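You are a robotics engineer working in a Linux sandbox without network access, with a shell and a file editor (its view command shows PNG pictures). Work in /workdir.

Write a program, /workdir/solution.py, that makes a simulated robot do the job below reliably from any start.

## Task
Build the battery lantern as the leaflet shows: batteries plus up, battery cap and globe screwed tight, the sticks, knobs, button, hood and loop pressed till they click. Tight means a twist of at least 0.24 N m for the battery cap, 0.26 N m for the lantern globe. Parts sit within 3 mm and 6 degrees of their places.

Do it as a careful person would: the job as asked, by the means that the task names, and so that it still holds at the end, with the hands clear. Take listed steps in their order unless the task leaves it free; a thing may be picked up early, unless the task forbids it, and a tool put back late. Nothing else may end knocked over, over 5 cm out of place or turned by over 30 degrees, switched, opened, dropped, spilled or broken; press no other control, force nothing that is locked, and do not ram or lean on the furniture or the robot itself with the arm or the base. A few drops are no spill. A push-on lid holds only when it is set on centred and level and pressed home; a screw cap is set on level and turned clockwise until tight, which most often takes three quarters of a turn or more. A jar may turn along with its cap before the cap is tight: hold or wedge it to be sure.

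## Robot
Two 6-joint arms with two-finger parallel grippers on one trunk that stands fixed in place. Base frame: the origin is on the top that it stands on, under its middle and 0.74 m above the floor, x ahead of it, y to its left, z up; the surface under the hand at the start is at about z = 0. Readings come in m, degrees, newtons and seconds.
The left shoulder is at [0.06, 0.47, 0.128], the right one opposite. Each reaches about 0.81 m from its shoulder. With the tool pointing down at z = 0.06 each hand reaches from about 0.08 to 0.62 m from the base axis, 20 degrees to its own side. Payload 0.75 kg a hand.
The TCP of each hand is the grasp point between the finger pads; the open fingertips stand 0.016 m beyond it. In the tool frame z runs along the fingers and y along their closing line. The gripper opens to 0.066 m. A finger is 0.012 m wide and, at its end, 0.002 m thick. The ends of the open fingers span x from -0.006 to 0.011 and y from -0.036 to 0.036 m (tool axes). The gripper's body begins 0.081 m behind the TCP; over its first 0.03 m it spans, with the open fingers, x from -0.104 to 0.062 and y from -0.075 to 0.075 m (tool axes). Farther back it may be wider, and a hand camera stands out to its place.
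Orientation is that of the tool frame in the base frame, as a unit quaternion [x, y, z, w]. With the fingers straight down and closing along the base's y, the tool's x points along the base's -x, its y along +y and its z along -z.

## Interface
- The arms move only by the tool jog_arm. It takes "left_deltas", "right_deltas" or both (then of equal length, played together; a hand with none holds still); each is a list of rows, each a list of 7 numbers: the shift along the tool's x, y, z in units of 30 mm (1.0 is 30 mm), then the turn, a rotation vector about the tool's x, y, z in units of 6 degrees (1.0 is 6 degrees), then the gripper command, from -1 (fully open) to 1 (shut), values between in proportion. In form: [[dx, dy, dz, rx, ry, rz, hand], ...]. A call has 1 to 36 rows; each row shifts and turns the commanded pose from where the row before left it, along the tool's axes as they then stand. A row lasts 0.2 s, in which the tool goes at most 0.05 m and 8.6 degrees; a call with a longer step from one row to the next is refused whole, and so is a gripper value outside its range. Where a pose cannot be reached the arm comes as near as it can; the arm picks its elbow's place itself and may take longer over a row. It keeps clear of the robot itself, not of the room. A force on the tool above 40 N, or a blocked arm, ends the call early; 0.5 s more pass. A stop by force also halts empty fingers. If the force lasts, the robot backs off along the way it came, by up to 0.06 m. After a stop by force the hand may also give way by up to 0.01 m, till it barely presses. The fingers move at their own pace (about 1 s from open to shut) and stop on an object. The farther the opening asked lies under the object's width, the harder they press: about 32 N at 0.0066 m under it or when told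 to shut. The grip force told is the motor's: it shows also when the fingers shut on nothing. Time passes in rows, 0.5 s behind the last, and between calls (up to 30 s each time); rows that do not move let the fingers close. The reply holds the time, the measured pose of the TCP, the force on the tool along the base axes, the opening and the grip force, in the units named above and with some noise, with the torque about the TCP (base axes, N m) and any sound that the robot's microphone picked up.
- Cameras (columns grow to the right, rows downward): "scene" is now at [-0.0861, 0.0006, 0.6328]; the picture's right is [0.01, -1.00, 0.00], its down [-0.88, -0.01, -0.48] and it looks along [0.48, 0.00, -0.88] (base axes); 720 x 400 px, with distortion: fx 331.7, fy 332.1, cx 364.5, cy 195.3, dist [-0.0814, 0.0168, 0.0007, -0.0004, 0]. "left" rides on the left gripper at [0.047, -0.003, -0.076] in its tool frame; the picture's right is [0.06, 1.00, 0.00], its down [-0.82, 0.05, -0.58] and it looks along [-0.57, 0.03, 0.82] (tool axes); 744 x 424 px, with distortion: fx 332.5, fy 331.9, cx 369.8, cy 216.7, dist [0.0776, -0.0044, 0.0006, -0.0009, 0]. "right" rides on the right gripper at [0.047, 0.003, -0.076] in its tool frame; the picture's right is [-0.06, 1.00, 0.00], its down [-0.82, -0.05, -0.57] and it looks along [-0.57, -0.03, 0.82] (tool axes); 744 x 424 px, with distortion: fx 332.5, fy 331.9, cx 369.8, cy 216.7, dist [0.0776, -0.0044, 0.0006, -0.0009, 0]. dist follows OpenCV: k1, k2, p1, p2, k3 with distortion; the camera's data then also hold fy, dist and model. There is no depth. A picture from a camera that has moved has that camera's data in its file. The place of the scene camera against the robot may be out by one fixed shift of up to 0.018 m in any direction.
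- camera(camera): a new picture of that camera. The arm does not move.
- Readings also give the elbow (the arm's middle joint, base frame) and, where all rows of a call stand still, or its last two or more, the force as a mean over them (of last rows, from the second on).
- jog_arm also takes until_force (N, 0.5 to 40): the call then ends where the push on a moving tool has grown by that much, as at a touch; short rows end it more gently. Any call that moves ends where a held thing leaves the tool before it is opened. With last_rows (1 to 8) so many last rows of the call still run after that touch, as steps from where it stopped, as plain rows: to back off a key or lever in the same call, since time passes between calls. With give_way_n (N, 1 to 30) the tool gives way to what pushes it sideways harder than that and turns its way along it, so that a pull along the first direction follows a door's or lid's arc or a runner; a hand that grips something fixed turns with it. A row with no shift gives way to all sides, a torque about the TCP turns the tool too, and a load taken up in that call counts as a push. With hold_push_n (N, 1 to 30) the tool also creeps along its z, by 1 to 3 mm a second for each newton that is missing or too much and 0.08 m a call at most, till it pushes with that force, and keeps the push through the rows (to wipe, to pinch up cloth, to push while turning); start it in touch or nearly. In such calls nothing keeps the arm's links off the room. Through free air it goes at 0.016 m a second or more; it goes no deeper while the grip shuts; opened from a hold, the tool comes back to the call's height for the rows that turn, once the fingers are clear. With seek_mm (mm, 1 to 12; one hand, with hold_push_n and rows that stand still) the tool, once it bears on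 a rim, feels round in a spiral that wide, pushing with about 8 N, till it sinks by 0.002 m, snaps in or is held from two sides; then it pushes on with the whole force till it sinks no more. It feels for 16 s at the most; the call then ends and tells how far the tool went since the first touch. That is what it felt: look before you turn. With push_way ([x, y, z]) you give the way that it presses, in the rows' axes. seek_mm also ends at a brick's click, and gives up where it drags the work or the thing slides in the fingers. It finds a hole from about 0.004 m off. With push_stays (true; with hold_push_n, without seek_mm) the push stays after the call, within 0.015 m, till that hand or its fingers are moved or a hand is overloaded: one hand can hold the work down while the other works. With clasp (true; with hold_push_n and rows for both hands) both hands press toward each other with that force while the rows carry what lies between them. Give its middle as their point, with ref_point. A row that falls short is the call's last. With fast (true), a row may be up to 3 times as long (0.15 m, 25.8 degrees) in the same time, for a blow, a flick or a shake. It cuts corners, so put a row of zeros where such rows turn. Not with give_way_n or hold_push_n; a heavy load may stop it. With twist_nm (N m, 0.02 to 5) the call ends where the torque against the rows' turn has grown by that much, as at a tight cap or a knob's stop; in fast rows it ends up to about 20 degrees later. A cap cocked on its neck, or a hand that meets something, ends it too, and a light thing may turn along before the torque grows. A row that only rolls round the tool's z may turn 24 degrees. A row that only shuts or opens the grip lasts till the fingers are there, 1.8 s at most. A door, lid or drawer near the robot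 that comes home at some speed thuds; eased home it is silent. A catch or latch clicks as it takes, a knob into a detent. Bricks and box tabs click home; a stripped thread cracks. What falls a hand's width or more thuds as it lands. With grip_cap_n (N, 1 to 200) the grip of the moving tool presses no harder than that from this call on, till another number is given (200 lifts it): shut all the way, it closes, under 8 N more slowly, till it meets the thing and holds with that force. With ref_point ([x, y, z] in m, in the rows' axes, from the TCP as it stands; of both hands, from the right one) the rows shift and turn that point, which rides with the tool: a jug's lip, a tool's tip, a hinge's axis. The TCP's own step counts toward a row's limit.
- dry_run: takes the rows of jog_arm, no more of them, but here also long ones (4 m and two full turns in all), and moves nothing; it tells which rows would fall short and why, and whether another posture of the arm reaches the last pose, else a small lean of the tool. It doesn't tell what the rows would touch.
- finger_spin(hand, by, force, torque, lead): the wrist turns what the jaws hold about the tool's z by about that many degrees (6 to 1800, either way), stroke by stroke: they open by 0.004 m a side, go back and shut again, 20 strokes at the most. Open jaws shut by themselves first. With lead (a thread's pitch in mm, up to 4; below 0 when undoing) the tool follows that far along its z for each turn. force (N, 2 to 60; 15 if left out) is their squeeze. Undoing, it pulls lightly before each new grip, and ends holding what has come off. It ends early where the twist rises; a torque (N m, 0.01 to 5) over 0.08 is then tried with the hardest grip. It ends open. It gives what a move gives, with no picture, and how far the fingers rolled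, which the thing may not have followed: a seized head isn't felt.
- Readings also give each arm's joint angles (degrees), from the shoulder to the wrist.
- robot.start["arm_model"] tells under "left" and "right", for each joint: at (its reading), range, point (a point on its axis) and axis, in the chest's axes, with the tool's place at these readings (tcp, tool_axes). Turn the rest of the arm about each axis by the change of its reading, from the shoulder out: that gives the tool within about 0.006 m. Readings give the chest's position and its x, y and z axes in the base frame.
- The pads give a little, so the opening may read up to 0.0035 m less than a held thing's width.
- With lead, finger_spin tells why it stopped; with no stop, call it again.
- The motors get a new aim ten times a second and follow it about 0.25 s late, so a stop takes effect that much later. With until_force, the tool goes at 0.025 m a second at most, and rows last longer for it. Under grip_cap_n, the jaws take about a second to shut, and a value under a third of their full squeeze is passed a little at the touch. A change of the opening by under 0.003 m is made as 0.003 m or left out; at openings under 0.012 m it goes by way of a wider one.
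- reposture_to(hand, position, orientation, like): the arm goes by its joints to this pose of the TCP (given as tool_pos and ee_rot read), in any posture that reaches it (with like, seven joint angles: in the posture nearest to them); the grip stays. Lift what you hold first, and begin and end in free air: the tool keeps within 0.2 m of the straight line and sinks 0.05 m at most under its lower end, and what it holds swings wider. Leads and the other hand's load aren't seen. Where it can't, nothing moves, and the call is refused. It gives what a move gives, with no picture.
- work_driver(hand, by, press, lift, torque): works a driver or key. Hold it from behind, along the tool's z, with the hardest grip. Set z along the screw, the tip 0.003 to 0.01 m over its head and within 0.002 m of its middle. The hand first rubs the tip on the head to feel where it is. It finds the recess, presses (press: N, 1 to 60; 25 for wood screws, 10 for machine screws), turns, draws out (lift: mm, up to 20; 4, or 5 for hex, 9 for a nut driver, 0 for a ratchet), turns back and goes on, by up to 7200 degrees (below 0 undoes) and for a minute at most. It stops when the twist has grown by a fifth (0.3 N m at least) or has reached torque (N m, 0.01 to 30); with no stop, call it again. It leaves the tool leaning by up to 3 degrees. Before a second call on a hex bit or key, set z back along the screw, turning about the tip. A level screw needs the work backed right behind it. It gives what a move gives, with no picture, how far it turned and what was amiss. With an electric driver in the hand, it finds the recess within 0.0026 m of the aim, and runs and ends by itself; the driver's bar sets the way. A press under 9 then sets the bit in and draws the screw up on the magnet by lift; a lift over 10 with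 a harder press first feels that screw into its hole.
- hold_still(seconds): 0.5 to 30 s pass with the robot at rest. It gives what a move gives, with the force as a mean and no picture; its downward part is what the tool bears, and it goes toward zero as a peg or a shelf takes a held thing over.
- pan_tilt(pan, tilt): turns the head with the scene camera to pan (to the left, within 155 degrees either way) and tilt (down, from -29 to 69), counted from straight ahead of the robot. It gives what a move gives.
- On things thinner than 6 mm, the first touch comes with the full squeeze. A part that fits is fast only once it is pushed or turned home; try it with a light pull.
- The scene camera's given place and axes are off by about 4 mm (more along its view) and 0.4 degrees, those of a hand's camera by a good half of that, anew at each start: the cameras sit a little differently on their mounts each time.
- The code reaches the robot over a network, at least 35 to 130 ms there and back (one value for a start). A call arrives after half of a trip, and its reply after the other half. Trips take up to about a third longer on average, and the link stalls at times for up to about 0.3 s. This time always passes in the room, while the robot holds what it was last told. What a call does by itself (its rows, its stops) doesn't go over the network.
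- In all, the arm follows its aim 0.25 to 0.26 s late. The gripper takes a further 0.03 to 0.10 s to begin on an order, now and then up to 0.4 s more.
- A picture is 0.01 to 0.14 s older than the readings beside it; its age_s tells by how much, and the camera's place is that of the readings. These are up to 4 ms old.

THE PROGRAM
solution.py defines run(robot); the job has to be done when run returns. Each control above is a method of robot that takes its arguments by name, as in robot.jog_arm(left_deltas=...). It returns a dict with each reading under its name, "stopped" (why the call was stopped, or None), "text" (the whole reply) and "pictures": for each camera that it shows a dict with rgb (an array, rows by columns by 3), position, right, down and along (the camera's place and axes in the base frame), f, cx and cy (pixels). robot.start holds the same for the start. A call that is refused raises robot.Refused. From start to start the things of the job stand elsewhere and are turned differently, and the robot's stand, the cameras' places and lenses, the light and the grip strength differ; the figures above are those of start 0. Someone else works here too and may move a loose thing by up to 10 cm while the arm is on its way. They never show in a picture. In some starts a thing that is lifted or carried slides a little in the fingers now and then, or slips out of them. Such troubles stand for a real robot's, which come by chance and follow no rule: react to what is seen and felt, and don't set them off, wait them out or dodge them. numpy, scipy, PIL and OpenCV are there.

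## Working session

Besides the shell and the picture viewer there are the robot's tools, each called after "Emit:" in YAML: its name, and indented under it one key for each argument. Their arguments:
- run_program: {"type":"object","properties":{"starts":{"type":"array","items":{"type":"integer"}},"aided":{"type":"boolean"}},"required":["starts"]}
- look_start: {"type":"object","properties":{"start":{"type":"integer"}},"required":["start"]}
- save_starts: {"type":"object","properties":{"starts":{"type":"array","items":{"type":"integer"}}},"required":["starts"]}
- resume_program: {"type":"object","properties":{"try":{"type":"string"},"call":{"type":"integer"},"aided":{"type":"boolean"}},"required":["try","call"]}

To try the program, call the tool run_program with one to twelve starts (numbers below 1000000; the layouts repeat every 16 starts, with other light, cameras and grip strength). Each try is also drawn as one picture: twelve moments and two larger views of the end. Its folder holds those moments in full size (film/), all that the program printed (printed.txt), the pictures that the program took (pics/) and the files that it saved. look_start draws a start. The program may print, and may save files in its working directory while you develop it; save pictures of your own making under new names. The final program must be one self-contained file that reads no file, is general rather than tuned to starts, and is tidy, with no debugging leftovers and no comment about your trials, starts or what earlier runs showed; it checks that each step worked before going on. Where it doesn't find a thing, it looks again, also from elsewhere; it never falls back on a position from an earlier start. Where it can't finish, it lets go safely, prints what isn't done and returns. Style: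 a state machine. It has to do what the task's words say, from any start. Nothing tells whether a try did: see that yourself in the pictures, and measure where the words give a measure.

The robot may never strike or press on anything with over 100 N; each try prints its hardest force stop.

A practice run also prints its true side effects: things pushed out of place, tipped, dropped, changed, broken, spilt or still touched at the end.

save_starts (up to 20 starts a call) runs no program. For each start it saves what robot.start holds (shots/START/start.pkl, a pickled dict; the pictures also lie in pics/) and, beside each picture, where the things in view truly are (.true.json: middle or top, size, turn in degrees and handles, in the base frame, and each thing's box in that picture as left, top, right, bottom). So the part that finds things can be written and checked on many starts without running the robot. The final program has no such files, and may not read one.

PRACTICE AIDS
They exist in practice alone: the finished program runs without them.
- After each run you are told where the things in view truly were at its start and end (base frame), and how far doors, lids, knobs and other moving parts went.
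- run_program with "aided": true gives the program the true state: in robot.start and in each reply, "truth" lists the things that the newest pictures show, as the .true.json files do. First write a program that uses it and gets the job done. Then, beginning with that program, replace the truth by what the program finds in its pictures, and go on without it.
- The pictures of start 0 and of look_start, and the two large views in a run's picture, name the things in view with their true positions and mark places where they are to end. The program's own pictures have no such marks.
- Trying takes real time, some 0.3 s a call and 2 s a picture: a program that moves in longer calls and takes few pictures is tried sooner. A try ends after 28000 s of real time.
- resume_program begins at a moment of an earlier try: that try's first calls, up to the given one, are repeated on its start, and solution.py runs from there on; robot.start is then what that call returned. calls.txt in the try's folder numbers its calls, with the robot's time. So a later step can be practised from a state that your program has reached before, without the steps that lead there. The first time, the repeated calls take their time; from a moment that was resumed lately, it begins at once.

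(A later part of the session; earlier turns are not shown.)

```bash
cd /workdir && cat src/a_geo.py src/b_models.py src/c_arm.py
```

```text
"""Builds the battery lantern with two arms, as a state machine.

Each arm first calibrates itself on its own fingers and on the lantern's foot. The head camera finds the parts, the hand
cameras fit edge models to them, and every part is then taken, aligned, pushed or screwed home, and checked.
Shapes are written in millimetres; everything else is in metres and radians unless a name says otherwise.
"""
import re

import cv2
import numpy as np
from scipy.ndimage import gaussian_filter1d
from scipy.optimize import least_squares
from scipy.spatial import ConvexHull
from scipy.spatial.transform import Rotation

MM = 0.001
DEG = np.pi / 180
UP = np.array([0.0, 0.0, 1.0])


# ---------------------------------------------------------------- poses

def turn(vector):
    return cv2.Rodrigues(np.array(vector, float))[0]


def turn_of(matrix):
    return Rotation.from_matrix(matrix).as_rotvec()


def pose(rotation=None, position=(0, 0, 0)):
    result = np.eye(4)
    if rotation is not None:
        result[:3, :3] = rotation
    result[:3, 3] = position
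    return result


def inverse(frame):
    return pose(frame[:3, :3].T, -frame[:3, :3].T @ frame[:3, 3])


def apply(frame, points):
    return np.asarray(points) @ frame[:3, :3].T + frame[:3, 3]


def shifted(frame, shift):
    return pose(frame[:3, :3], frame[:3, 3] + shift)


def nudged(frame, change):
    """The frame shifted by change[:3] and turned about its own origin by change[3:], in the parent's axes."""
    return pose(turn(change[3:6]) @ frame[:3, :3], frame[:3, 3] + change[:3])


def change_between(frame, origin):
    return np.r_[frame[:3, 3] - origin[:3, 3], turn_of(frame[:3, :3] @ origin[:3, :3].T)]


def unit(vectors):
    return vectors / np.maximum(np.linalg.norm(vectors, axis=-1, keepdims=True), 1e-12)


def swing(source, target):
    """The shortest rotation that takes one direction to another."""
    axis = np.cross(source, target)
    return turn(unit(axis) * np.arctan2(np.linalg.norm(axis), np.dot(source, target)))


def follower(old, new):
    """The motion that takes one frame's origin and z axis to another's, without turning about that axis."""
    return pose(swing(old[:3, 2], new[:3, 2]), new[:3, 3]) @ pose(None, -old[:3, 3])


def angle_between(first, second):
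    return np.arctan2(np.linalg.norm(np.cross(first, second)), np.dot(first, second))


def wrapped(angle, period=2 * np.pi):
    return (angle + period / 2) % period - period / 2


def heading(vector):
    return np.arctan2(vector[1], vector[0])


def spread(shift_mm, turn_deg):
    """The covariance of a pose from its standard deviations."""
    return np.diag(np.r_[np.ones(3) * shift_mm * MM, np.ones(3) * turn_deg * DEG] ** 2)


# ---------------------------------------------------------------- pictures and edge models

class View:
    """A picture with its camera; screens are solids that may hide things in it."""

    def __init__(self, picture):
        left, _, right = np.linalg.svd(np.array([picture["right"], picture["down"], picture["along"]]).T)
        self.frame = pose(left @ right, picture["position"])
        self.focal = np.array([picture["f"], picture.get("fy", picture["f"])])
        self.centre = np.array([picture["cx"], picture["cy"]])
        self.distortion = np.array(picture.get("dist", np.zeros(5)), float)
        self.image = np.asarray(picture["rgb"], np.float32)
        self.height, self.width = self.image.shape[:2]
        self.screens = []

    @property
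    def eye(self):
        return self.frame[:3, 3]

    def project(self, points):
        local = (points - self.eye) @ self.frame[:3, :3]
        depth = np.maximum(local[..., 2], 1e-3)
        x, y = np.clip(local[..., 0] / depth, -2, 2), np.clip(local[..., 1] / depth, -2, 2)
        k1, k2, p1, p2, k3 = self.distortion
        square = x * x + y * y
        gain = 1 + square * (k1 + square * (k2 + square * k3))
        return np.stack([x * gain + 2 * p1 * x * y + p2 * (square + 2 * x * x),
                         y * gain + p1 * (square + 2 * y * y) + 2 * p2 * x * y], -1) * self.focal + self.centre

    def rays(self, pixels):
        matrix = np.array([[self.focal[0], 0, self.centre[0]], [0, self.focal[1], self.centre[1]], [0, 0, 1]])
        flat = cv2.undistortPointsIter(np.array(pixels, float).reshape(-1, 1, 2), matrix, self.distortion,
                                       None, None, (3, 30, 1e-9)).reshape(-1, 2)
        return unit(np.c_[flat, np.ones(len(flat))] @ self.frame[:3, :3].T)

    def on_level(self, pixels, height):
        rays = self.rays(pixels)
        return self.eye + rays * ((height - self.eye[2]) / np.minimum(rays[:, 2], -1e-3))[:, None]

    def inside(self, pixels, margin=3):
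        return ((pixels > margin) & (pixels < np.array([self.width, self.height]) - 1 - margin)).all(-1)

    def colours(self, pixels, blend=cv2.INTER_LINEAR):
        grid = np.atleast_3d(pixels).reshape(len(pixels), -1, 2).astype(np.float32)
        found = cv2.remap(self.image, grid[..., 0], grid[..., 1], blend, borderMode=cv2.BORDER_REPLICATE)
        return found.reshape(pixels.shape[:-1] + (3,))


# The colour step expected across an edge, from outside to inside; ANY takes a step of any colour.
ANY = (0, 0, 0)
GREEN = (-0.7, 1.4, -0.7)
DARK = (-0.6, -0.6, -0.6)
LIGHT = (0.6, 0.6, 0.6)
PALE = (-0.2, 0, 1.2)
RED = (0.5, -1.2, 0)
YELLOW = (0.5, 0.6, -1.0)
BLUE = (-0.9, -0.3, 0.6)
ORANGE = (0.8, -0.4, -0.9)
STEEL = (1.2, -0.6, 0.6)


class Shape:
    """Edges to look for and solids that hide them.

    An edge is a row of circles swept along a curve: its silhouette counts while the surface normal lies within
    `half` degrees of the middle normal, and otherwise it may show as a crease. Inside is to the left of the curve.
    """

    def __init__(self, tint=ANY):
        self.rows = np.zeros((0, 18))
        self.solids = []
        self.tint = tint

    def paint(self, tint):
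        self.tint = tint
        return self

    def sweep(self, centres, tangents, normals, radius, half, crease, step=None):
        count = len(centres)
        fixed = [radius * MM, np.cos(half * DEG), crease, *self.tint, *(self.tint if step is None else step)]
        rows = np.c_[centres * MM, np.broadcast_to(tangents, (count, 3)), np.broadcast_to(normals, (count, 3)),
                     np.tile(fixed, (count, 1))]
        self.rows = np.vstack([self.rows, rows])
        return self

    def rim(self, radius, height, count, at=(0, 0), fillet=0, facing=45, half=45, crease=1, arc=(0, 360), step=None):
        angles = (arc[0] + (np.arange(count) + 0.5) * (arc[1] - arc[0]) / count) * DEG
        outward = np.c_[np.cos(angles), np.sin(angles), 0 * angles]
        normals = outward * np.cos(facing * DEG) + UP * np.sin(facing * DEG)
        inset = fillet / np.cos(half * DEG) if half < 90 else 0
        return self.sweep(outward * radius + [*at, height] - inset * normals, np.cross(UP, outward), normals,
                          fillet, half, crease, step)

    def edge(self, start, end, count, normal=(0, 0, 1), fillet=0, half=45, crease=1, step=None):
        start, end, normal = np.array(start, float), np.array(end, float), unit(np.array(normal, float))
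        centres = start + ((np.arange(count) + 0.5) / count)[:, None] * (end - start)
        return self.sweep(centres - fillet / np.cos(half * DEG) * normal, unit(end - start), normal,
                          fillet, half, crease, step)

    def wall(self, radius, low, high, count, at=(0, 0), normal=(1, 0, 0), half=180):
        centres = np.c_[np.tile(at, (count, 1)), low + (np.arange(count) + 0.5) / count * (high - low)]
        return self.sweep(centres, UP, unit(np.array(normal, float)), radius, half, 0)

    def tube(self, inner, outer, low, high, at=(0, 0), skin=0.4):
        sizes = [inner + skin if inner else 0, outer - skin, low + skin, high - skin, *at]
        self.solids.append((np.eye(4), "tube", np.array(sizes) * MM))
        return self

    def hull(self, corners, skin=0.4):
        planes = np.unique(ConvexHull(np.array(corners, float) * MM).equations.round(6), axis=0)
        planes[:, 3] += skin * MM
        self.solids.append((np.eye(4), "hull", planes))
        return self

    def join(self, other, frame=np.eye(4), edges=True):
        if edges:
            rows, back = other.rows, frame[:3, :3].T
            moved = np.c_[apply(frame, rows[:, :3]), rows[:, 3:6] @ back, rows[:, 6:9] @ back, rows[:, 9:]]
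            self.rows = np.vstack([self.rows, moved])
        self.solids += other.placed(frame)
        return self

    def placed(self, frame):
        return [(frame @ local, kind, sizes) for local, kind, sizes in self.solids]

    def outline(self, eye):
        """Points, directions, weights and colour steps of all edges as they show from a place."""
        rows = self.rows
        centres, tangents, normals, radii = rows[:, :3], rows[:, 3:6], rows[:, 6:9], rows[:, 9:10]
        sight = eye - centres
        sight = sight - tangents * (sight * tangents).sum(1, keepdims=True)
        sine = np.clip(radii / np.linalg.norm(sight, axis=1, keepdims=True), 0, 1)
        sight = unit(sight)
        aside = np.cross(tangents, sight) * np.sqrt(1 - sine ** 2)
        sides = [sine * sight + aside, sine * sight - aside]
        shows = [((side * normals).sum(1) >= rows[:, 10]) & (sine[:, 0] < 1) for side in sides]
        crease = rows[:, 11] * (~shows[0] & ~shows[1] & ((sight * normals).sum(1) > 0))
        return (np.vstack([centres + radii * way for way in (*sides, normals)]),
                np.vstack([tangents, -tangents, tangents]), np.r_[shows[0], shows[1], crease],
                np.vstack([rows[:, 12:15], rows[:, 12:15], rows[:, 15:18]]))


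def hidden(points, eye, solids):
    """Which points lie in or behind one of the solids, seen from the eye."""
    result = np.zeros(len(points), bool)
    for frame, kind, sizes in solids:
        back = inverse(frame)
        start = apply(back, points)
        way = apply(back, eye) - start
        way[abs(way) < 1e-9] = 1e-9
        if kind == "hull":
            rate = way @ sizes[:, :3].T
            rate[abs(rate) < 1e-12] = 1e-12
            reach = -(start @ sizes[:, :3].T + sizes[:, 3]) / rate
            result |= np.where(rate < 0, reach, 0).max(1, initial=0) < np.where(rate > 0, reach, 1).min(1, initial=1)
        else:
            ends = (sizes[2:4, None] - start[:, 2]) / way[:, 2]
            first, last = np.maximum(ends.min(0), 0), np.minimum(ends.max(0), 1)
            flat, flat_way = start[:, :2] - sizes[4:], way[:, :2]
            nearest = np.clip(-(flat * flat_way).sum(1) / (flat_way ** 2).sum(1), first, last)
            radii = [np.linalg.norm(flat + along[:, None] * flat_way, axis=1) for along in (nearest, first, last)]
            result |= (first < last) & (radii[0] < sizes[1]) & (np.maximum(radii[1], radii[2]) > sizes[0])
    return result


class Outline:
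    """The visible edge points of a shape in a view, with the inward normals in the picture."""

    def __init__(self, shape, view, frame):
        eye = apply(inverse(frame), view.eye)
        points, ways, weights, steps = shape.outline(eye)
        index = np.flatnonzero(weights > 0)
        world = apply(frame, points[index])
        pixels = view.project(world)
        along = view.project(world + 1e-4 * ways[index] @ frame[:3, :3].T) - pixels
        keep = (np.linalg.norm(along, axis=1) > 1e-3) & view.inside(pixels)
        keep &= ~hidden(points[index], eye, shape.solids) & ~hidden(world, view.eye, view.screens)
        self.view, self.index = view, index[keep]
        self.points, self.weights, self.steps = points[self.index], weights[self.index], steps[self.index]
        self.pixels, self.along = pixels[keep], unit(along[keep])
        self.normals = np.c_[self.along[:, 1], -self.along[:, 0]]

    def match(self, scale):
        """For each point the offset in pixels to the likeliest edge along its normal, and that edge's strength."""
        reach = int(2 * scale + 3)
        offsets = np.arange(-reach, reach + 0.01, 0.5)
        line = self.pixels[:, None] + self.normals[:, None] * offsets[None, :, None]
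        profile = sum(self.view.colours(line + side * self.along[:, None], cv2.INTER_CUBIC) for side in (-1, 0, 1)) / 3
        slope = 2 * gaussian_filter1d(profile, 1.2, axis=1, order=1)[:, 4:-4]
        response = np.where(self.steps.any(1)[:, None], np.maximum((slope * self.steps[:, None]).sum(-1), 0),
                            np.linalg.norm(slope, axis=-1))
        before, middle, after = response[:, :-2], response[:, 1:-1], response[:, 2:]
        peak = (middle >= before) & (middle > after)
        place = offsets[5:-5] + peak * 0.25 * (before - after) / np.minimum(before - 2 * middle + after, -1e-6)
        score = peak * np.sqrt(np.maximum(middle - 2, 0)) * np.exp(-0.5 * (place / scale) ** 2)
        best = np.arange(len(score)), score.argmax(1)
        return place[best], (score[best] > 0) * np.clip((middle[best] - 2) / 5, 0, 1)

    def best_shift(self, reach):
        """The shift in pixels at which the outline as a whole meets the most edges."""
        smooth = cv2.GaussianBlur(self.view.image, (0, 0), 1.2)
        slopes = np.dstack([cv2.Sobel(smooth, cv2.CV_32F, 1, 0), cv2.Sobel(smooth, cv2.CV_32F, 0, 1)]) / 8
        slopes = np.pad(slopes, ((reach, reach), (reach, reach), (0, 0)))
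        size = 2 * reach + 1
        votes = np.zeros((size, size))
        for (u, v), (a, b), step in zip(self.pixels.round().astype(int), self.normals, self.steps):
            patch = slopes[v:v + size, u:u + size]
            across, along = a * patch[..., :3] + b * patch[..., 3:], b * patch[..., :3] - a * patch[..., 3:]
            if step.any():
                votes += np.clip(across @ step - 0.7 * abs(along @ step), 0, 6)
            else:
                votes += np.clip(np.linalg.norm(across, axis=-1) - 0.7 * np.linalg.norm(along, axis=-1), 0, 6)
        row, column = np.unravel_index(votes.argmax(), votes.shape)
        return np.array([column - reach, row - reach], float)

    def slopes(self, frame):
        """How far each point moves along its normal for a small change of the frame."""
        here = self.view.project(apply(frame, self.points))
        moved = [self.view.project(apply(nudged(frame, change * 1e-5), self.points)) for change in np.eye(6)]
        return ((np.array(moved) - here) * self.normals).sum(-1).T / 1e-5


class Fit:
    """The pose of a shape in one or more views, near a guess of the given covariance."""

    def __init__(self, shape, views, guess, covariance, search=0, start=None, scales=(4, 3, 2, 1.5, 1, 1)):
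        views = views if isinstance(views, list) else [views]
        self.frame = (guess if start is None else start).copy()
        self.quality, self.count, self.information = 0.0, 0, np.zeros((6, 6))
        prior = np.linalg.inv(covariance)
        if search:
            self.search(Outline(shape, views[-1], self.frame), search, covariance)
        for scale in scales:
< truncated lines 325-361 >
...[-48, -29, 31, 4.6, 28], [-68, -26, 26, 4.6, 28]])
PALM = np.array([(x, y, z) for x in (-28, 0, 24) for y in range(-76, 77, 19) for z in (-68, -100)]
                + [(x, y, z) for x, z in ((36, -76), (48, -69), (60, -82)) for y in (-8, 8)]
                + [(x, y, z) for x, z in ((-45, -108), (-68, -92), (-90, -82), (-111, -122), (-83, -140)) for y in (-22, 0, 22)]
                + [(x, y, z) for x in (-35, 35) for y in (-40, 40) for z in (-140, -190, -235)])


def finger_corners(width, sections=FINGER):
    return [[(x, side * (width / 2 + y), z) for z, *sizes in sections for x in sizes[:2] for y in sizes[2:]]
            for side in (-1, 1)]


def hand_points(width):
    """Points on the hand's skin for an opening, in metres."""
    sections = np.vstack([FINGER, (FINGER[1:] + FINGER[:-1]) / 2])
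    return np.vstack([*finger_corners(width / MM, sections), PALM]) * MM


def finger_shape(width):
    shape = Shape(DARK)
    for side in (-1, 1):
        for *ends, count in (((14.27, 15.8, -16), (7.82, 2.08, 15.91), 40), ((6, -0.04, 15.91), (-2, -0.06, 15.91), 14),
                             ((-2, -0.06, 15.91), (-18.68, 4.6, -30), 40)):
            start, end = [(x, side * (width / 2 + y), z) for x, y, z in ends][::side]
            shape.edge(start, end, count, (1, 0, -1), half=0)
    return shape


def finger_screens(width, tool):
    shape = Shape()
    for corners in finger_corners(width / MM, FINGER[[0, 2, 3]]) + finger_corners(width / MM, FINGER[3:]):
        shape.hull(corners, -0.7)
    return shape.placed(tool)


def foot_shape(bare=True):
    """The foot on its board; bare while the battery tubes still show."""
    shape, long, wide, corner, top = Shape(GREEN), 56, 44, 11.7, 19.3
    for side in (-1, 1):
        shape.edge([side * long, -side * (wide - corner), top], [side * long, side * (wide - corner), top], 24, (side, 0, 1), 1, crease=0)
        shape.edge([side * (long - corner), side * wide, top], [-side * (long - corner), side * wide, top], 30, (0, side, 1), 1, crease=0)
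    for quarter, (a, b) in enumerate([(1, 1), (-1, 1), (-1, -1), (1, -1)]):
        at, arc = (a * (long - corner), b * (wide - corner)), (90 * quarter, 90 * quarter + 90)
        shape.paint(GREEN).rim(corner, top, 6, at, 1, crease=0, arc=arc).wall(corner, 7, top - 1, 3, at, (a, b, 0), 45)
        shape.rim(corner, 6, 6, at, facing=-45, arc=arc).paint(PALE).rim(3.24, 6.37, 20, (a * 69.1, b * 59.1))
    shape.hull([(a * (long - u), b * (wide - v), z) for a in (-1, 1) for b in (-1, 1) for z in (6, top - 0.5) for u, v in ((0.5, 7), (7, 0.5))])
    shape.paint(GREEN).wall(29.1, top, 36, 8, NECK).tube(23, 29.1, 0, 36, NECK).tube(23, 25, 0, 54, NECK)
    for at in PINS.values():
        shape.paint(STEEL).rim(2.67, 28.5, 12, at, 0.4).tube(0, 2.67, 0, 28.5, at)
    if bare:
        shape.paint(GREEN).rim(23, 54, 60, NECK, facing=135, step=DARK)
        for at in TUBES:
            shape.paint(LIGHT).rim(9.75, 53.4, 20, at).rim(8.55, 53.4, 20, at, facing=135, step=DARK).tube(8.55, 9.75, 0, 53.4, at)
    return shape


def knob_shape(tint, radius):
    return (Shape(tint).rim(radius, 14.8, 40, fillet=1.2, crease=0.3, step=LIGHT).rim(radius, 0, 40, facing=-45, fillet=0.3)
            .wall(radius, 1, 13, 8).tube(0, radius, 0, 14.4))


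def battery_shape():
    return (Shape(BLUE).rim(6.9, 0, 24, facing=-45, fillet=0.5).wall(6.9, 1, 35, 20).rim(6.9, 36, 24, facing=0, half=0, step=YELLOW)
            .paint(ANY).wall(6.9, 37, 48, 5).paint((-0.5, -0.4, 1.2)).rim(6.9, 49, 24, fillet=0.6, crease=0.5).tube(0, 6.9, 0, 49))


def stick_shape():
    return (Shape(YELLOW).rim(5.87, 66, 24, fillet=1.5, crease=0).wall(5.87, 18, 64, 24).rim(5.87, 16.9, 20, facing=0, half=0)
            .tube(0, 5.87, 16.9, 65.4).paint(PALE).wall(6.8, 8.7, 16.9, 4).rim(6.8, 8.7, 24, facing=-45).tube(0, 6.8, 8.7, 16.9))


def ring_shape():
    return (Shape(ORANGE).rim(29, 8, 60, fillet=0.5, crease=0.3, step=LIGHT).rim(29, 0, 60, facing=-45, fillet=0.5).wall(29, 1, 7, 3)
            .rim(25, 8, 60, facing=135, fillet=0.5, crease=0.3, step=DARK).rim(25, 0, 60, facing=-135, fillet=0.5).tube(25, 29, 0, 8))


def reflector_shape():
    return (Shape((-0.5, -0.2, 1.2)).rim(22, 9.5, 60, facing=35, half=35).paint(ANY).rim(6.05, 20, 20, fillet=0.6)
            .wall(6.05, 14, 19, 3).rim(22, 0, 40, facing=-45).tube(0, 22, 0, 9.5).tube(0, 6.05, 0, 19.7))


def cap_shape():
    shape = (Shape(DARK).rim(29, 0, 60, facing=-45, fillet=0.5).wall(29, 1, 27.5, 10).rim(29, 28.5, 60, fillet=0.5, crease=0.3, step=LIGHT)
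             .rim(24, 44.5, 60, fillet=0.5, crease=0.3, step=LIGHT).rim(22, 44.5, 60, facing=135, crease=0.5, step=DARK)
             .tube(0, 29, 0, 28.5).tube(22, 24, 0, 44.5).tube(0, 24, 0, 35.5))
    for at in SOCKETS:
        shape.paint(LIGHT).rim(6.64, 44.6, 24, at).rim(4, 44.6, 16, at, facing=135, step=DARK).tube(0, 6.64, 0, 44.6, at)
    return shape


def hood_shape():
    return (Shape(GREEN).rim(35.6, 9.9, 80, facing=35, half=35, crease=0.2, step=LIGHT).rim(35.6, 7, 80, facing=-45)
            .rim(14.8, 29, 40, fillet=0.6, step=LIGHT).rim(14.8, 18, 40, facing=35, half=0, step=DARK)
            .paint(DARK).wall(14.8, 18, 28, 4).wall(3.85, 29, 36, 3).rim(3.85, 29, 14, half=0)
            .paint(ANY).rim(3.85, 37, 16, fillet=0.6, step=LIGHT).tube(0, 35.6, 7, 9.9).tube(0, 14.8, 0, 29).tube(0, 3.85, 0, 37))


def globe_shape():
    return (Shape(GREEN).rim(28.2, 0, 60, facing=-45, crease=0).wall(28.2, 1, 11, 5).rim(28.2, 11.8, 60, step=(0.7, -1.4, 0.7))
            .rim(26.6, 0, 60, facing=-135, crease=0).tube(26.6, 28.2, 0, 11.8)
            .paint(PALE).wall(27.6, 13, 87, 20).wall(25, 13, 87, 20).rim(27.6, 87.5, 60))


BOW = pose(turn([0, np.pi / 2, 0]), [0, 0, 25.2 * MM])


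def loop_shape():
    bow = Shape(DARK).rim(13.1, 0, 48, fillet=2.1, half=180, crease=0).tube(11, 15.2, -1.3, 1.3)
    return (Shape(DARK).rim(8.8, 0, 30, facing=-45, fillet=0.4, crease=0).wall(8.8, 1, 11.7, 8).rim(8.8, 12.7, 30, fillet=0.6, crease=0)
            .tube(0, 8.8, 0, 12.7).join(bow, BOW))


# How surfaces differ from the table: the logarithms of red by green and of green by blue, and half that of green.
TONES = {"black": (-0.12, -0.26, -0.47), "white": (-0.19, -0.32, 0.17), "red": (0.75, -0.1, -0.45), "green": (-0.62, -0.01, -0.11),
         "blue": (-0.25, -0.62, -0.32), "gold": (-0.02, 0.05, -0.04), "steel": (-0.12, -0.36, 0.05), "orange": (0.35, 0.32, -0.19),
         "yellow": (-0.04, 0.72, 0.06), "glass": (-0.16, -0.29, 0.05), "paper": (-0.22, -0.34, 0.24)}


def circle(radius, height, count=16):
    angles = np.arange(count) * 2 * np.pi / count
    return np.c_[radius * np.cos(angles), radius * np.sin(angles), np.full(count, height)]


def drum(tone, radius, low, high, at=(0, 0)):
    """A convex patch of one tone for the sketch of a part."""
    return [(tone, (np.vstack([circle(radius, low), circle(radius, high)]) + [*at, 0]) * MM)]


def hoop(tone, inner, outer, low, high, frame=np.eye(4)):
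    corners = np.stack([circle(radius, z) for radius in (inner, outer) for z in (low, high)], 1) * MM
    return [(tone, apply(frame, np.vstack([corners[index - 1], corners[index]]))) for index in range(len(corners))]


def resting(tilt, height, doubt=0):
    """The frame of a part at rest over the origin, with its top tipped toward x, and how unusual that rest is."""
    return pose(turn([0, tilt * DEG, 0]), [0, 0, height * MM]), doubt


UPRIGHT = (-55, -45, -30, -20, -10, 0, 10, 20, 30, 38, 45, 55)
SIDEWAYS = (-115, -100, -90, -75, -65, 60, 65, 70, 80, 90, 100, 115)


class Kind:
    """A kind of part, upright with its origin at the bottom.

    The profile lists radius, bottom and top of its sections, and the rests are the ways it can stand or lie. The fingers
    take it where it is `width` wide, with their pads `level` over its bottom and `aside` from its axis, at one of the pitches.
    Its sharpness is the least share of its edges that must be found in a picture.
    """

    def __init__(self, name, shape, sketch, profile, rests, width, level, aside=0, count=1, sharpness=0.58, pitches=UPRIGHT):
        self.name, self.shape, self.sketch, self.profile, self.count = name, shape, sketch, np.array(profile) * MM, count
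        self.width, self.level, self.aside = width * MM, level * MM, aside * MM
        self.pitches, self.sharpness = np.array(pitches) * DEG, sharpness
        self.radius, self.height = self.profile[:, 0].max(), self.profile[:, 2].max()
        self.middle = UP * self.height / 2
        self.rests = [resting(*rest) for rest in rests]
        self.points = np.vstack([circle(radius, z, 12) for radius, *ends in self.profile for z in ends])

    def grasp(self, pitch, level=None):
        """The tool's frame in the part's frame, closing along y and pitched away from the part's top."""
        rotation = turn([0, pitch, 0]) @ DOWN
        return pose(rotation, [0, self.aside, self.level if level is None else level] - rotation @ PAD)


def knob_kind(name, tint, tone, radius):
    return Kind(name, knob_shape(tint, radius), drum(tone, radius, 0, 15), [(radius, 0, 15)], [(0, 0)], 2 * radius, 9)


KNOBS = [knob_kind("black knob", DARK, "black", 9.55), knob_kind("red button", RED, "red", 7.35),
         knob_kind("white knob", PALE, "white", 9.55)]
BATTERY = Kind("battery", battery_shape(), drum("blue", 7, 0, 36) + drum("gold", 7, 36, 49) + drum("steel", 7, 49, 50),
               [(7, 0, 50)], [(0, 0), (90, 7, 0.04)], 14, 42, count=3, sharpness=0.45, pitches=UPRIGHT + SIDEWAYS)
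CAP = Kind("battery cap", cap_shape(), drum("black", 29, 0, 28.5) + drum("black", 24, 28.5, 44.5)
           + sum((drum("white", 6.6, 44.5, 44.6, at) for at in SOCKETS), []), [(29, 0, 28.5), (24, 28.5, 44.6)], [(0, 0)], 58, 18)
RING = Kind("seal ring", ring_shape(), hoop("orange", 25, 29, 0, 8), [(29, 0, 8)], [(0, 0)], 4, 6.5, 27)
STICK = Kind("led stick", stick_shape(), drum("yellow", 5.9, 17, 66) + drum("steel", 6.8, 8.7, 17),
             [(2, 0, 8.7), (6.8, 8.7, 17), (5.9, 17, 66)], [(0, 1), (90, 7, 0.1)], 11.8, 58, count=3, pitches=UPRIGHT + SIDEWAYS)
REFLECTOR = Kind("reflector cap", reflector_shape(), drum("steel", 22, 0, 9.5) + drum("steel", 6, 9.5, 20),
                 [(22, 0, 9.5), (6, 9.5, 20)], [(0, 0)], 44, 6.5)
GLOBE = Kind("globe", globe_shape(), drum("glass", 27.5, 11, 88) + hoop("green", 25.5, 28.3, 0, 11),
             [(28.2, 0, 88)], [(90.4, 28.2), (0, 0)], 55.2, 64, sharpness=0.35, pitches=UPRIGHT + SIDEWAYS)
HOOD = Kind("hood", hood_shape(), drum("green", 35.6, 7, 10) + drum("green", 14.8, 10, 29),
            [(26, 0, 7), (35.6, 7, 10), (25, 10, 14), (14.8, 14, 29), (3.9, 29, 37)], [(0, 0)], 29.6, 24.5)
LOOP = Kind("carry loop", loop_shape(), drum("black", 8.8, 0, 12.7) + hoop("black", 11, 15.2, -2, 2, BOW),
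            [(8.8, 0, 12.7), (15.2, 20, 30), (8, 30, 40.5)], [(103, 10.5), (0, 0, 0.2)], 17.6, 8, pitches=SIDEWAYS)
FOOT = Kind("foot", foot_shape(), [("green", np.array([(x, y, z) for x in (-55, 55) for y in (-43, 43) for z in (6, 19)]) * MM)]
            + drum("green", 28, 19, 54, NECK) + drum("black", 23, 54, 54.1, NECK), [(60, 0, 54)], [(0, 0)], 0, 0)
HOLDERS = [(0, y) for y in (-48, 0, 48)]
WELLS = [(-44, y) for y in (-48, 0, 48)]
RACK = Kind("rack", None, sum([drum("yellow", 5.9, 28, 77, at) for at in HOLDERS] + [drum("black", 9, 10, 20, at) for at in HOLDERS]
                              + [drum("black", 11, 10, 31.5, at) for at in WELLS], []), [(7, 20, 90)], [(0, 0)], 0, 0)
KINDS = (STICK, HOOD, GLOBE, CAP, RING, REFLECTOR, LOOP, BATTERY, *KNOBS)

# ---------------------------------------------------------------- the arms

def about(axis, angles):
    """Rotations about the y (1) or z (2) axis by an array of angles."""
    first, second = (2, 0) if axis == 1 else (0, 1)
    result = np.zeros(np.shape(angles) + (3, 3))
    result[..., axis, axis] = 1
    result[..., first, first] = result[..., second, second] = np.cos(angles)
    result[..., second, first], result[..., first, second] = np.sin(angles), -np.sin(angles)
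    return result


class Chain:
    """The kinematics of one arm. Joints: waist, shoulder, elbow, forearm roll, wrist pitch, wrist roll."""

    def __init__(self, start, side):
        model = start["arm_model"][side]
        points = np.array(model["point"]) + start["chest position"]
        self.shoulder, elbow, wrist = points[1], points[3], points[5]
        tool = np.array(model["tcp"]) + start["chest position"]
        self.upper, self.fore, self.hand = (np.linalg.norm(b - a) for a, b in
                                            ((self.shoulder, elbow), (elbow, wrist), (wrist, tool)))
        outward = np.cross(model["axis"][1], UP)
        self.crook = np.arctan2((elbow - self.shoulder) @ outward, elbow[2] - self.shoulder[2]) - model["at"][1] * DEG
        self.limits = np.array(model["range"])[[0, 1, 3, 4, 5, 6]] * DEG

    def links(self, joints):
        """Elbow, wrist and the tool's frame for an array of joint angles."""
        q = np.moveaxis(np.asarray(joints), -1, 0)
        waist = about(2, q[0])
        elbow = self.shoulder + self.upper * (waist @ about(1, q[1] + self.crook))[..., 2]
        forearm = waist @ about(1, q[1] + q[2])
        wrist = elbow + self.fore * forearm[..., 2]
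        tool = np.zeros(q.shape[1:] + (4, 4))
        tool[..., :3, :3] = forearm @ about(2, q[3]) @ about(1, q[4]) @ about(2, q[5])
        tool[..., :3, 3], tool[..., 3, 3] = wrist + self.hand * tool[..., :3, 2], 1
        return elbow, wrist, tool

    def forward(self, joints):
        return self.links(joints)[2]

    def backward(self, tools):
        """Joint angles for an array of tool frames; nan where the arm is too short."""
        reach = tools[..., :3, 3] - self.hand * tools[..., :3, 2] - self.shoulder
        distance = np.linalg.norm(reach, axis=-1)
        with np.errstate(invalid="ignore"):
            bend = np.arccos((distance ** 2 - self.upper ** 2 - self.fore ** 2) / (2 * self.upper * self.fore))
        waist = np.arctan2(reach[..., 1], reach[..., 0])
        lean = np.arccos(reach[..., 2] / distance) - np.arctan2(self.fore * np.sin(bend), self.upper + self.fore * np.cos(bend))
        rest = np.swapaxes(about(2, waist) @ about(1, lean + bend), -1, -2) @ tools[..., :3, :3]
        return np.stack([waist, lean - self.crook, bend + self.crook, np.arctan2(rest[..., 1, 2], rest[..., 0, 2]),
                         np.arccos(np.clip(rest[..., 2, 2], -1, 1)), np.arctan2(rest[..., 2, 1], -rest[..., 2, 0])], -1)

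    def jacobian(self, joints):
        here = self.forward(joints)
        return np.array([change_between(self.forward(joints + step * 1e-6), here) for step in np.eye(6)]).T / 1e-6

    def weight(self, joints):
        """The lever of the arm's own weight about each joint, in metres."""
        elbow, wrist, tool = self.links(np.asarray(joints)[..., None, :] + np.eye(7, 6, -1) * 1e-6)
        heights = (elbow[..., 2] + wrist[..., 2] + tool[..., 2, 3]) / 2
        return (heights[..., :1] - heights[..., 1:]) / 1e-6
```

```bash
cd /workdir && sed -n 320,347p src/a_geo.py; sed -n 1,16p src/b_models.py; cat src/d_motion.py src/e_space.py
```

```text
        self.quality, self.count, self.information = 0.0, 0, np.zeros((6, 6))
        prior = np.linalg.inv(covariance)
        if search:
            self.search(Outline(shape, views[-1], self.frame), search, covariance)
        for scale in scales:
            outlines = [outline for outline in (Outline(shape, view, self.frame) for view in views) if len(outline.index)]
            if not outlines:
                break
            offsets, strengths = (np.concatenate(values) for values in zip(*(line.match(scale) for line in outlines)))
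            slopes = np.vstack([line.slopes(self.frame) for line in outlines])
            weights = np.concatenate([line.weights for line in outlines])
            known, change = change_between(self.frame, guess), np.zeros(6)
            for _ in range(3):
                misses = offsets - slopes @ change
                trust = weights * strengths / (1 + (2 * misses / scale) ** 2) / scale ** 2
                self.information = slopes.T @ (slopes * trust[:, None])
                change = np.linalg.solve(self.information + prior, slopes.T @ (trust * offsets) - prior @ known)
            self.frame = nudged(self.frame, change)
            self.quality = float((weights * strengths * (abs(misses) < 1)).sum() / weights.sum())
            self.count = len(weights)
        self.covariance = np.linalg.inv(self.information + prior)

    def search(self, outline, reach, covariance):
        if len(outline.index):
            shift, slopes = outline.best_shift(reach), outline.slopes(self.frame)
            normal = slopes.T @ slopes + np.linalg.inv(covariance)
            self.frame = nudged(self.frame, np.linalg.solve(normal, slopes.T @ (outline.normals @ shift)))


# ---------------------------------------------------------------- the hand and the parts

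NECK = np.array([16.1, 0])
PINS = {"black knob": (-40.1, 28.2), "red button": (-40.1, 0), "white knob": (-40.1, -28.2)}
THIRDS = np.array([[np.cos(angle), np.sin(angle)] for angle in np.array([0, 120, 240]) * DEG])
TUBES = NECK + 15 * THIRDS
SOCKETS = 12.5 * THIRDS
PAD = np.array([2.7, 0, 12]) * MM
DOWN = np.diag([-1.0, 1, -1])

# Sections of one finger in the tool's frame: z, least and greatest x, inner and outer y from the fingertip's face.
FINGER = np.array([[16, -2, 7.8, 0, 2.1], [6, -5.6, 11.4, 1, 7], [-8, -10.7, 16.4, 2.4, 13],
                   [-30, -18.7, 24.3, 4.6, 22], [-48, -29, 31, 4.6, 28], [-68, -26, 26, 4.6, 28]])
PALM = np.array([(x, y, z) for x in (-28, 0, 24) for y in range(-76, 77, 19) for z in (-68, -100)]
                + [(x, y, z) for x, z in ((36, -76), (48, -69), (60, -82)) for y in (-8, 8)]

class Setback(Exception):
    """Something did not go as planned."""


class Link:
    """The robot's controls, with the newest readings and the number of clicks heard, less those that came undone."""

    def __init__(self, robot):
        self.robot, self.state, self.clicks = robot, robot.start, 0

    def call(self, control, **arguments):
        self.state = getattr(self.robot, control)(**arguments)
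        for sound in re.findall("snap|click|pop", " ".join(re.findall("heard:.*", self.state["text"]))):
            self.clicks += -1 if sound == "pop" else 1
        return self.state

    def view(self, camera):
        return View(self.robot.camera(camera=camera)["pictures"][camera])


class Arm:
    """One arm with soft joints. Motor angles are as read; joint angles and tool frames are the true ones, as far as the
    flaws are known: an offset for each joint, and the sag of shoulder, elbow and wrist under the arm's weight.
    """

    PLAY = np.array([0.22, 0.65, 0.45, 0.15, 0.15, 0.3]) * DEG
    DROOP = np.array([0, 0.4, -0.2, 0, 0.1, 0]) * DEG
    FINE = np.array([0.05, 0.12, 0.12, 0.1, 0.1, 0.3]) * DEG
    STIFFNESS = np.array([92, 330, 260, 49, 86, 30])

    def __init__(self, link, side):
        self.link, self.side = link, side
        self.chain = Chain(link.state, side)
        self.flaws = np.zeros(9)
        self.mount = self.told_mount = inverse(self.read_tool) @ View(link.state["pictures"][side]).frame
        self.pictures = 1
        self.grip = 1 - self.width / 0.033
        self.forget()

    def read(self, name):
        return np.array(self.link.state[f"{self.side}_{name}"], float)

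    @property
    def width(self):
        return min(float(self.read("width")), 0.066)

    @property
    def read_tool(self):
        return pose(Rotation.from_quat(self.read("ee_rot")).as_matrix(), self.read("tool_pos"))

    @property
    def motors(self):
        return self.chain.backward(self.read_tool)

    @property
    def joints(self):
        return self.motors + self.bend(self.motors, self.flaws)

    @property
    def tool(self):
        return self.chain.forward(self.joints)

    def bend(self, motors, flaws):
        return flaws[:6] + self.chain.weight(motors) * np.r_[0, flaws[6:9], flaws[8], 0]

    def tool_at(self, motors, flaws):
        return self.chain.forward(motors + self.bend(motors, flaws))

    def motors_for(self, joints):
        return joints - self.bend(joints - self.flaws[:6], self.flaws)

    def joints_for(self, tools):
        return self.chain.backward(tools)

    def look(self):
        """A picture of the hand's camera, placed by the calibrated arm and screened by its fingers."""
        view = self.link.view(self.side)
        self.pictures += 1
        self.told_mount = nudged(self.told_mount, change_between(inverse(self.read_tool) @ view.frame, self.told_mount) / self.pictures)
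        view.motors = self.chain.backward(view.frame @ inverse(self.told_mount))
        view.tool = self.tool_at(view.motors, self.flaws)
        view.frame, view.screens = view.tool @ self.mount, finger_screens(self.width, view.tool)
        return view

    def forget(self):
        """Takes the command to be where the arm is."""
        self.aim, self.droop = self.motors, self.DROOP.copy()

    def jog(self, rows):
        """Sends rows; tells whether the command went all the way."""
        reply = self.link.call("jog_arm", **{f"{self.side}_deltas": rows})
        short = "out of reach" in reply["text"]
        if reply["stopped"] or short:
            self.forget()
        if reply["stopped"]:
            raise Setback(reply["stopped"])
        return not short

    def rows(self, aims, pace):
        """The rows that lead the command through the given motor angles."""
        passed = [self.aim]
        for aim in aims:
            frames = self.chain.forward(np.linspace(passed[-1], aim, 9))
            steps = np.array([change_between(after, before) for before, after in zip(frames, frames[1:])])
            count = 8 * (np.linalg.norm(steps.reshape(8, 2, 3), axis=2) / [0.047, 8.2 * DEG]).max() / pace
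            passed += list(np.linspace(passed[-1], aim, max(1, int(np.ceil(count))) + 1)[1:])
        frames = self.chain.forward(np.array(passed))
        steps = [inverse(before) @ after for before, after in zip(frames, frames[1:])]
        return [[*(step[:3, 3] / 0.03).tolist(), *(turn_of(step[:3, :3]) / (6 * DEG)).tolist(), self.grip] for step in steps]

    def reaches(self, path):
        """Whether the robot would follow the way through some joint angles."""
        reply = self.link.robot.dry_run(**{f"{self.side}_deltas": self.rows(self.motors_for(np.array(path)), 3)[:36]})
        return not any("fall short" in name for name in reply)

    def send(self, aims, pace):
        """Leads the command through motor angles; tells whether it got there."""
        rows = self.rows(aims, pace)
        if not all(self.jog(rows[first:first + 36]) for first in range(0, len(rows), 36)):
            return False
        self.aim = aims[-1]
        return True

    def follow(self, path, pace=1.0, learn=0.7):
        """Goes through joint angles, leading each joint by its play, and rests in the middle of the play."""
        if np.isnan(path).any():
            raise Setback("the way leads out of reach")
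        goal, aims, ways = self.motors, [], np.zeros(6)
        for motors in self.motors_for(np.array(path)):
            moving = abs(motors - goal) > self.FINE
            ways, goal = np.where(moving, np.sign(motors - goal), ways), np.where(moving, motors, goal)
            aims.append(goal + ways * self.PLAY - self.droop)
        if self.send(aims + [aims[-1], goal - self.droop], pace):
            self.droop += learn * (self.motors - goal)

    def line(self, goal, step=0.015):
        """Joint angles along the straight way to a tool frame."""
        here = self.tool
        change = change_between(goal, here)
        count = int(np.linalg.norm(change[:3]) / step + np.linalg.norm(change[3:]) / 0.15) + 1
        return self.joints_for(np.array([nudged(here, change * (index + 1) / count) for index in range(count)]))

    def slide(self, goal, pace=0.5, touching=False):
        self.follow(self.line(goal), pace, 0 if touching else 0.7)

    def rise(self, height):
        """Goes straight up, as far as that keeps the elbow bent."""
        path = self.line(shifted(self.tool, UP * height), 0.008)
        path = path[path[:, 2] > self.chain.crook + 12 * DEG]
        if len(path):
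            self.follow(path, 0.5)

    def settle(self, goal, across=0.8 * MM, along=1.5 * MM, point=PAD, tries=6):
        """Corrects the tool's place until a point of the tool is near enough to where it should be."""
        for _ in range(tries):
            miss = apply(self.tool, point) - apply(goal, point)
            if np.linalg.norm(miss[:2]) < across and abs(miss[2]) < along:
                return
            self.follow([self.joints_for(goal)])

    def lower(self, goal, point=PAD, stride=2.5 * MM):
        """Goes down to a tool frame in strides, each aimed anew; tells whether it got there without meeting anything."""
        free, stalls = self.read("force")[2], 0
        height = apply(self.tool, point)[2] - apply(goal, point)[2]
        while height > 0.7 * MM and stalls < 3:
            droop = self.droop.copy()
            self.follow([self.joints_for(shifted(goal, UP * max(height - stride, 0)))])
            before, height = height, apply(self.tool, point)[2] - apply(goal, point)[2]
            stalls = stalls + 1 if before - height < 0.4 * MM else 0
            note("   v", show(change_between(self.tool @ pose(None, point), goal @ pose(None, point)))[:3], self.read("force"))
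            if self.read("force")[2] > free + 3.5:
                self.droop = droop
                return False
        return stalls < 3

    def seek(self, force):
        """Feels round for a hole under the held part, and pushes it in."""
        self.link.call("jog_arm", **{f"{self.side}_deltas": [[0] * 6 + [self.grip]] * 3}, hold_push_n=force, seek_mm=4,
                       push_way=(-self.read_tool[2, :3]).tolist())
        self.forget()

    def untangle(self, joints):
        """Goes to a posture by the robot's own means if the elbow or the wrist has folded over."""
        if abs(self.read("joint angles")[[0, 1, 3, 4, 5, 6]] * DEG - self.motors).max() > 8 * DEG:
            tool = self.chain.forward(joints)
            self.link.call("reposture_to", hand=self.side, position=tool[:3, 3].tolist(), like=np.insert(joints / DEG, 2, 0).tolist(),
                           orientation=Rotation.from_matrix(tool[:3, :3]).as_quat().tolist())
            self.forget()

    def open_to(self, width):
        self.grip = float(np.clip(1 - width / 0.033, -1, 1))
        self.jog([[0] * 6 + [self.grip]])

    def press(self, goal, force, point=PAD):
        """Aims so far beyond a tool frame that the joints' springs give a force at a point of the tool."""
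        joints = self.joints_for(goal)
        torques = self.chain.jacobian(joints).T @ np.r_[force, np.cross(goal[:3, :3] @ point, force)]
        wind = torques / self.STIFFNESS
        self.send([self.motors_for(joints) + wind + np.clip(2 * wind, -self.PLAY, self.PLAY) - self.droop] * 2, 0.15)

# ---------------------------------------------------------------- free space

class Block:
    """An obstacle: a box with rounded upright edges, or a cylinder."""

    def __init__(self, frame, radius, low, high, half=(0, 0)):
        self.back, self.radius, self.low, self.high, self.half = inverse(frame), radius, low, high, np.array(half)

    def distance(self, points):
        local = apply(self.back, points)
        beyond = np.maximum(abs(local[..., :2]) - self.half, 0)
        flat = np.hypot(beyond[..., 0], beyond[..., 1]) - self.radius
        tall = np.maximum(self.low - local[..., 2], local[..., 2] - self.high)
        return np.where((flat > 0) & (tall > 0), np.hypot(flat, tall), np.maximum(flat, tall))


def carried(tools, points):
    """Points of the tool's frame for an array of tool frames."""
    return points @ np.swapaxes(tools[..., :3, :3], -1, -2) + tools[..., None, :3, 3]


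def clearance(points, blocks, far=0.04):
    """The distance from each point of some clouds to the nearest block, up to `far`."""
    middles = points.mean(1)
    extents = np.linalg.norm(points - middles[:, None], axis=2).max(1)
    least = np.full(points.shape[:2], far)
    for block in blocks:
        near = np.flatnonzero(block.distance(middles) < extents + far)
        if len(near):
            least[near] = np.minimum(least[near], block.distance(points[near]))
    return least


def comfortable(arm, joints):
    """Which postures are well within the joints' ranges and away from the stretched elbow and the straight wrist."""
    low, high = arm.chain.limits.T + np.array([[8], [-8]]) * DEG
    low[[2, 3, 4]], high[3] = (arm.chain.crook + 22 * DEG, -130 * DEG, 14 * DEG), 130 * DEG
    return ((joints > low) & (joints < high)).all(-1)


def gaps(arm, joints, points, blocks):
    """The clearance of each of the hand's points, and of the forearm, from blocks and table, for an array of postures."""
    elbow, wrist, tools = arm.chain.links(joints)
    forearm = wrist[:, None] + np.linspace(0, 0.6, 4)[:, None] * (elbow - wrist)[:, None]
    skin = carried(tools, points)
    return np.c_[np.minimum(clearance(skin, blocks), skin[..., 2]), clearance(forearm, blocks, 0.08) - 0.04]


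def room(arm, joints, points, blocks):
    return gaps(arm, joints, points, blocks).min(1)


def strain(arm, joints, points, blocks):
    """How awkward each posture is, by its reach, its twist and its nearness to obstacles; infinite where it is impossible."""
    costs = np.full(len(joints), np.inf)
    able = np.flatnonzero(comfortable(arm, joints))
    if len(able):
        joints = joints[able]
        wanted = np.r_[np.interp(-points[:, 2], [-0.01, 0.07], [0.008, 0.025]), [0.03] * 4]
        share = gaps(arm, joints, points, blocks) / wanted
        costs[able] = (4 * np.sort(np.maximum(1 - share, 0) ** 2)[:, -12:].mean(1) + 4 * np.maximum(1 - share.min(1), 0) ** 2
                       + 0.1 * joints[:, 5] ** 2 + (np.maximum(60 * DEG - joints[:, 2], 0) / (25 * DEG)) ** 2)
        costs[able[share.min(1) < 0.12]] = np.inf
    return costs


def raised(arm, joints, height, reach=np.inf):
    """The posture with the tool at least at a height, and the wrist drawn in to a reach or as far as that height takes."""
    tool = arm.chain.forward(joints)
    tool[2, 3] = max(tool[2, 3], height)
    wrist = tool[:3, 3] - arm.chain.hand * tool[:3, 2] - arm.chain.shoulder
    radius, most = np.linalg.norm(wrist[:2]), min(reach, np.sqrt(max(0.575 ** 2 - wrist[2] ** 2, 0.05)))
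    tool[:2, 3] += wrist[:2] / radius * (np.clip(radius, 0.22, most) - radius)
    return arm.chain.backward(tool)


def detours(arm, start, goal):
    """Lists of postures between two others, the low and short ones first."""
    yield []
    chance = np.random.default_rng(0)
    for height in (0.06, 0.09, 0.12, 0.15, 0.19, 0.23, 0.29):
        first, last = raised(arm, start, height), raised(arm, goal, height)
        yield [first, last]
        for reach in (0.38, 0.27) if abs(goal - start)[0] > 0.25 else ():
            yield [first, raised(arm, start, height, reach), raised(arm, goal, height, reach), last]
    for _ in range(50):
        first, last = (raised(arm, joints, chance.uniform(0.1, 0.3)) for joints in (start, goal))
        yield [first, (first + last) / 2 + chance.normal(0, [0.3, 0.3, 0.3, 0.1, 0.3, 0.3]), last]


def route(arm, goal, points, blocks, margin=0.022):
    """Joint angles that lead to the goal with room all the way, or else the roomiest way found; and its shortfall."""
    start = arm.joints
    ends = room(arm, np.array([start, goal]), points, blocks) - 2 * MM
    best = None, np.inf
    for vias in detours(arm, start, goal):
        if not vias or comfortable(arm, np.array(vias)).all():
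            corners = [start, *vias, goal]
            dense = np.vstack([np.linspace(a, b, int(abs(b - a) @ [30, 30, 20, 12, 12, 6]) + 2) for a, b in zip(corners, corners[1:])])
            places = arm.chain.forward(dense)[:, :3, 3]
            wanted = (ends + 0.2 * np.linalg.norm(places[:, None] - places[[0, -1]], axis=2)).min(1).clip(None, margin)
            shortfall = (wanted - room(arm, dense, points, blocks)).max()
            if shortfall < best[1] - 1 * MM:
                best = corners[1:], shortfall
            if shortfall < 1 * MM:
                break
    return best


def efforts(arm, tools, opening, blocks, lift, slant=0.06):
    """How awkward each of an array of tool frames is, if it is also to be left straight upward and the fingers close level."""
    above = tools.copy()
    above[..., 2, 3] += lift
    tilts = np.arccos(np.clip(-tools[..., 2, 2], -1, 1))
    points = hand_points(opening)
    able = (tilts < 82 * DEG) & (abs(tools[..., 2, 1]) < slant)
    able[able] = (tools[able][:, 2, :3] @ points.T).min(1) + tools[able][:, 2, 3] > 0
    able[able] = comfortable(arm, arm.joints_for(above[able]))
    costs = np.full(tilts.shape, np.inf)
    costs[able] = strain(arm, arm.joints_for(tools[able]), points, blocks) + (tilts[able] / (25 * DEG)) ** 2
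    return costs
```

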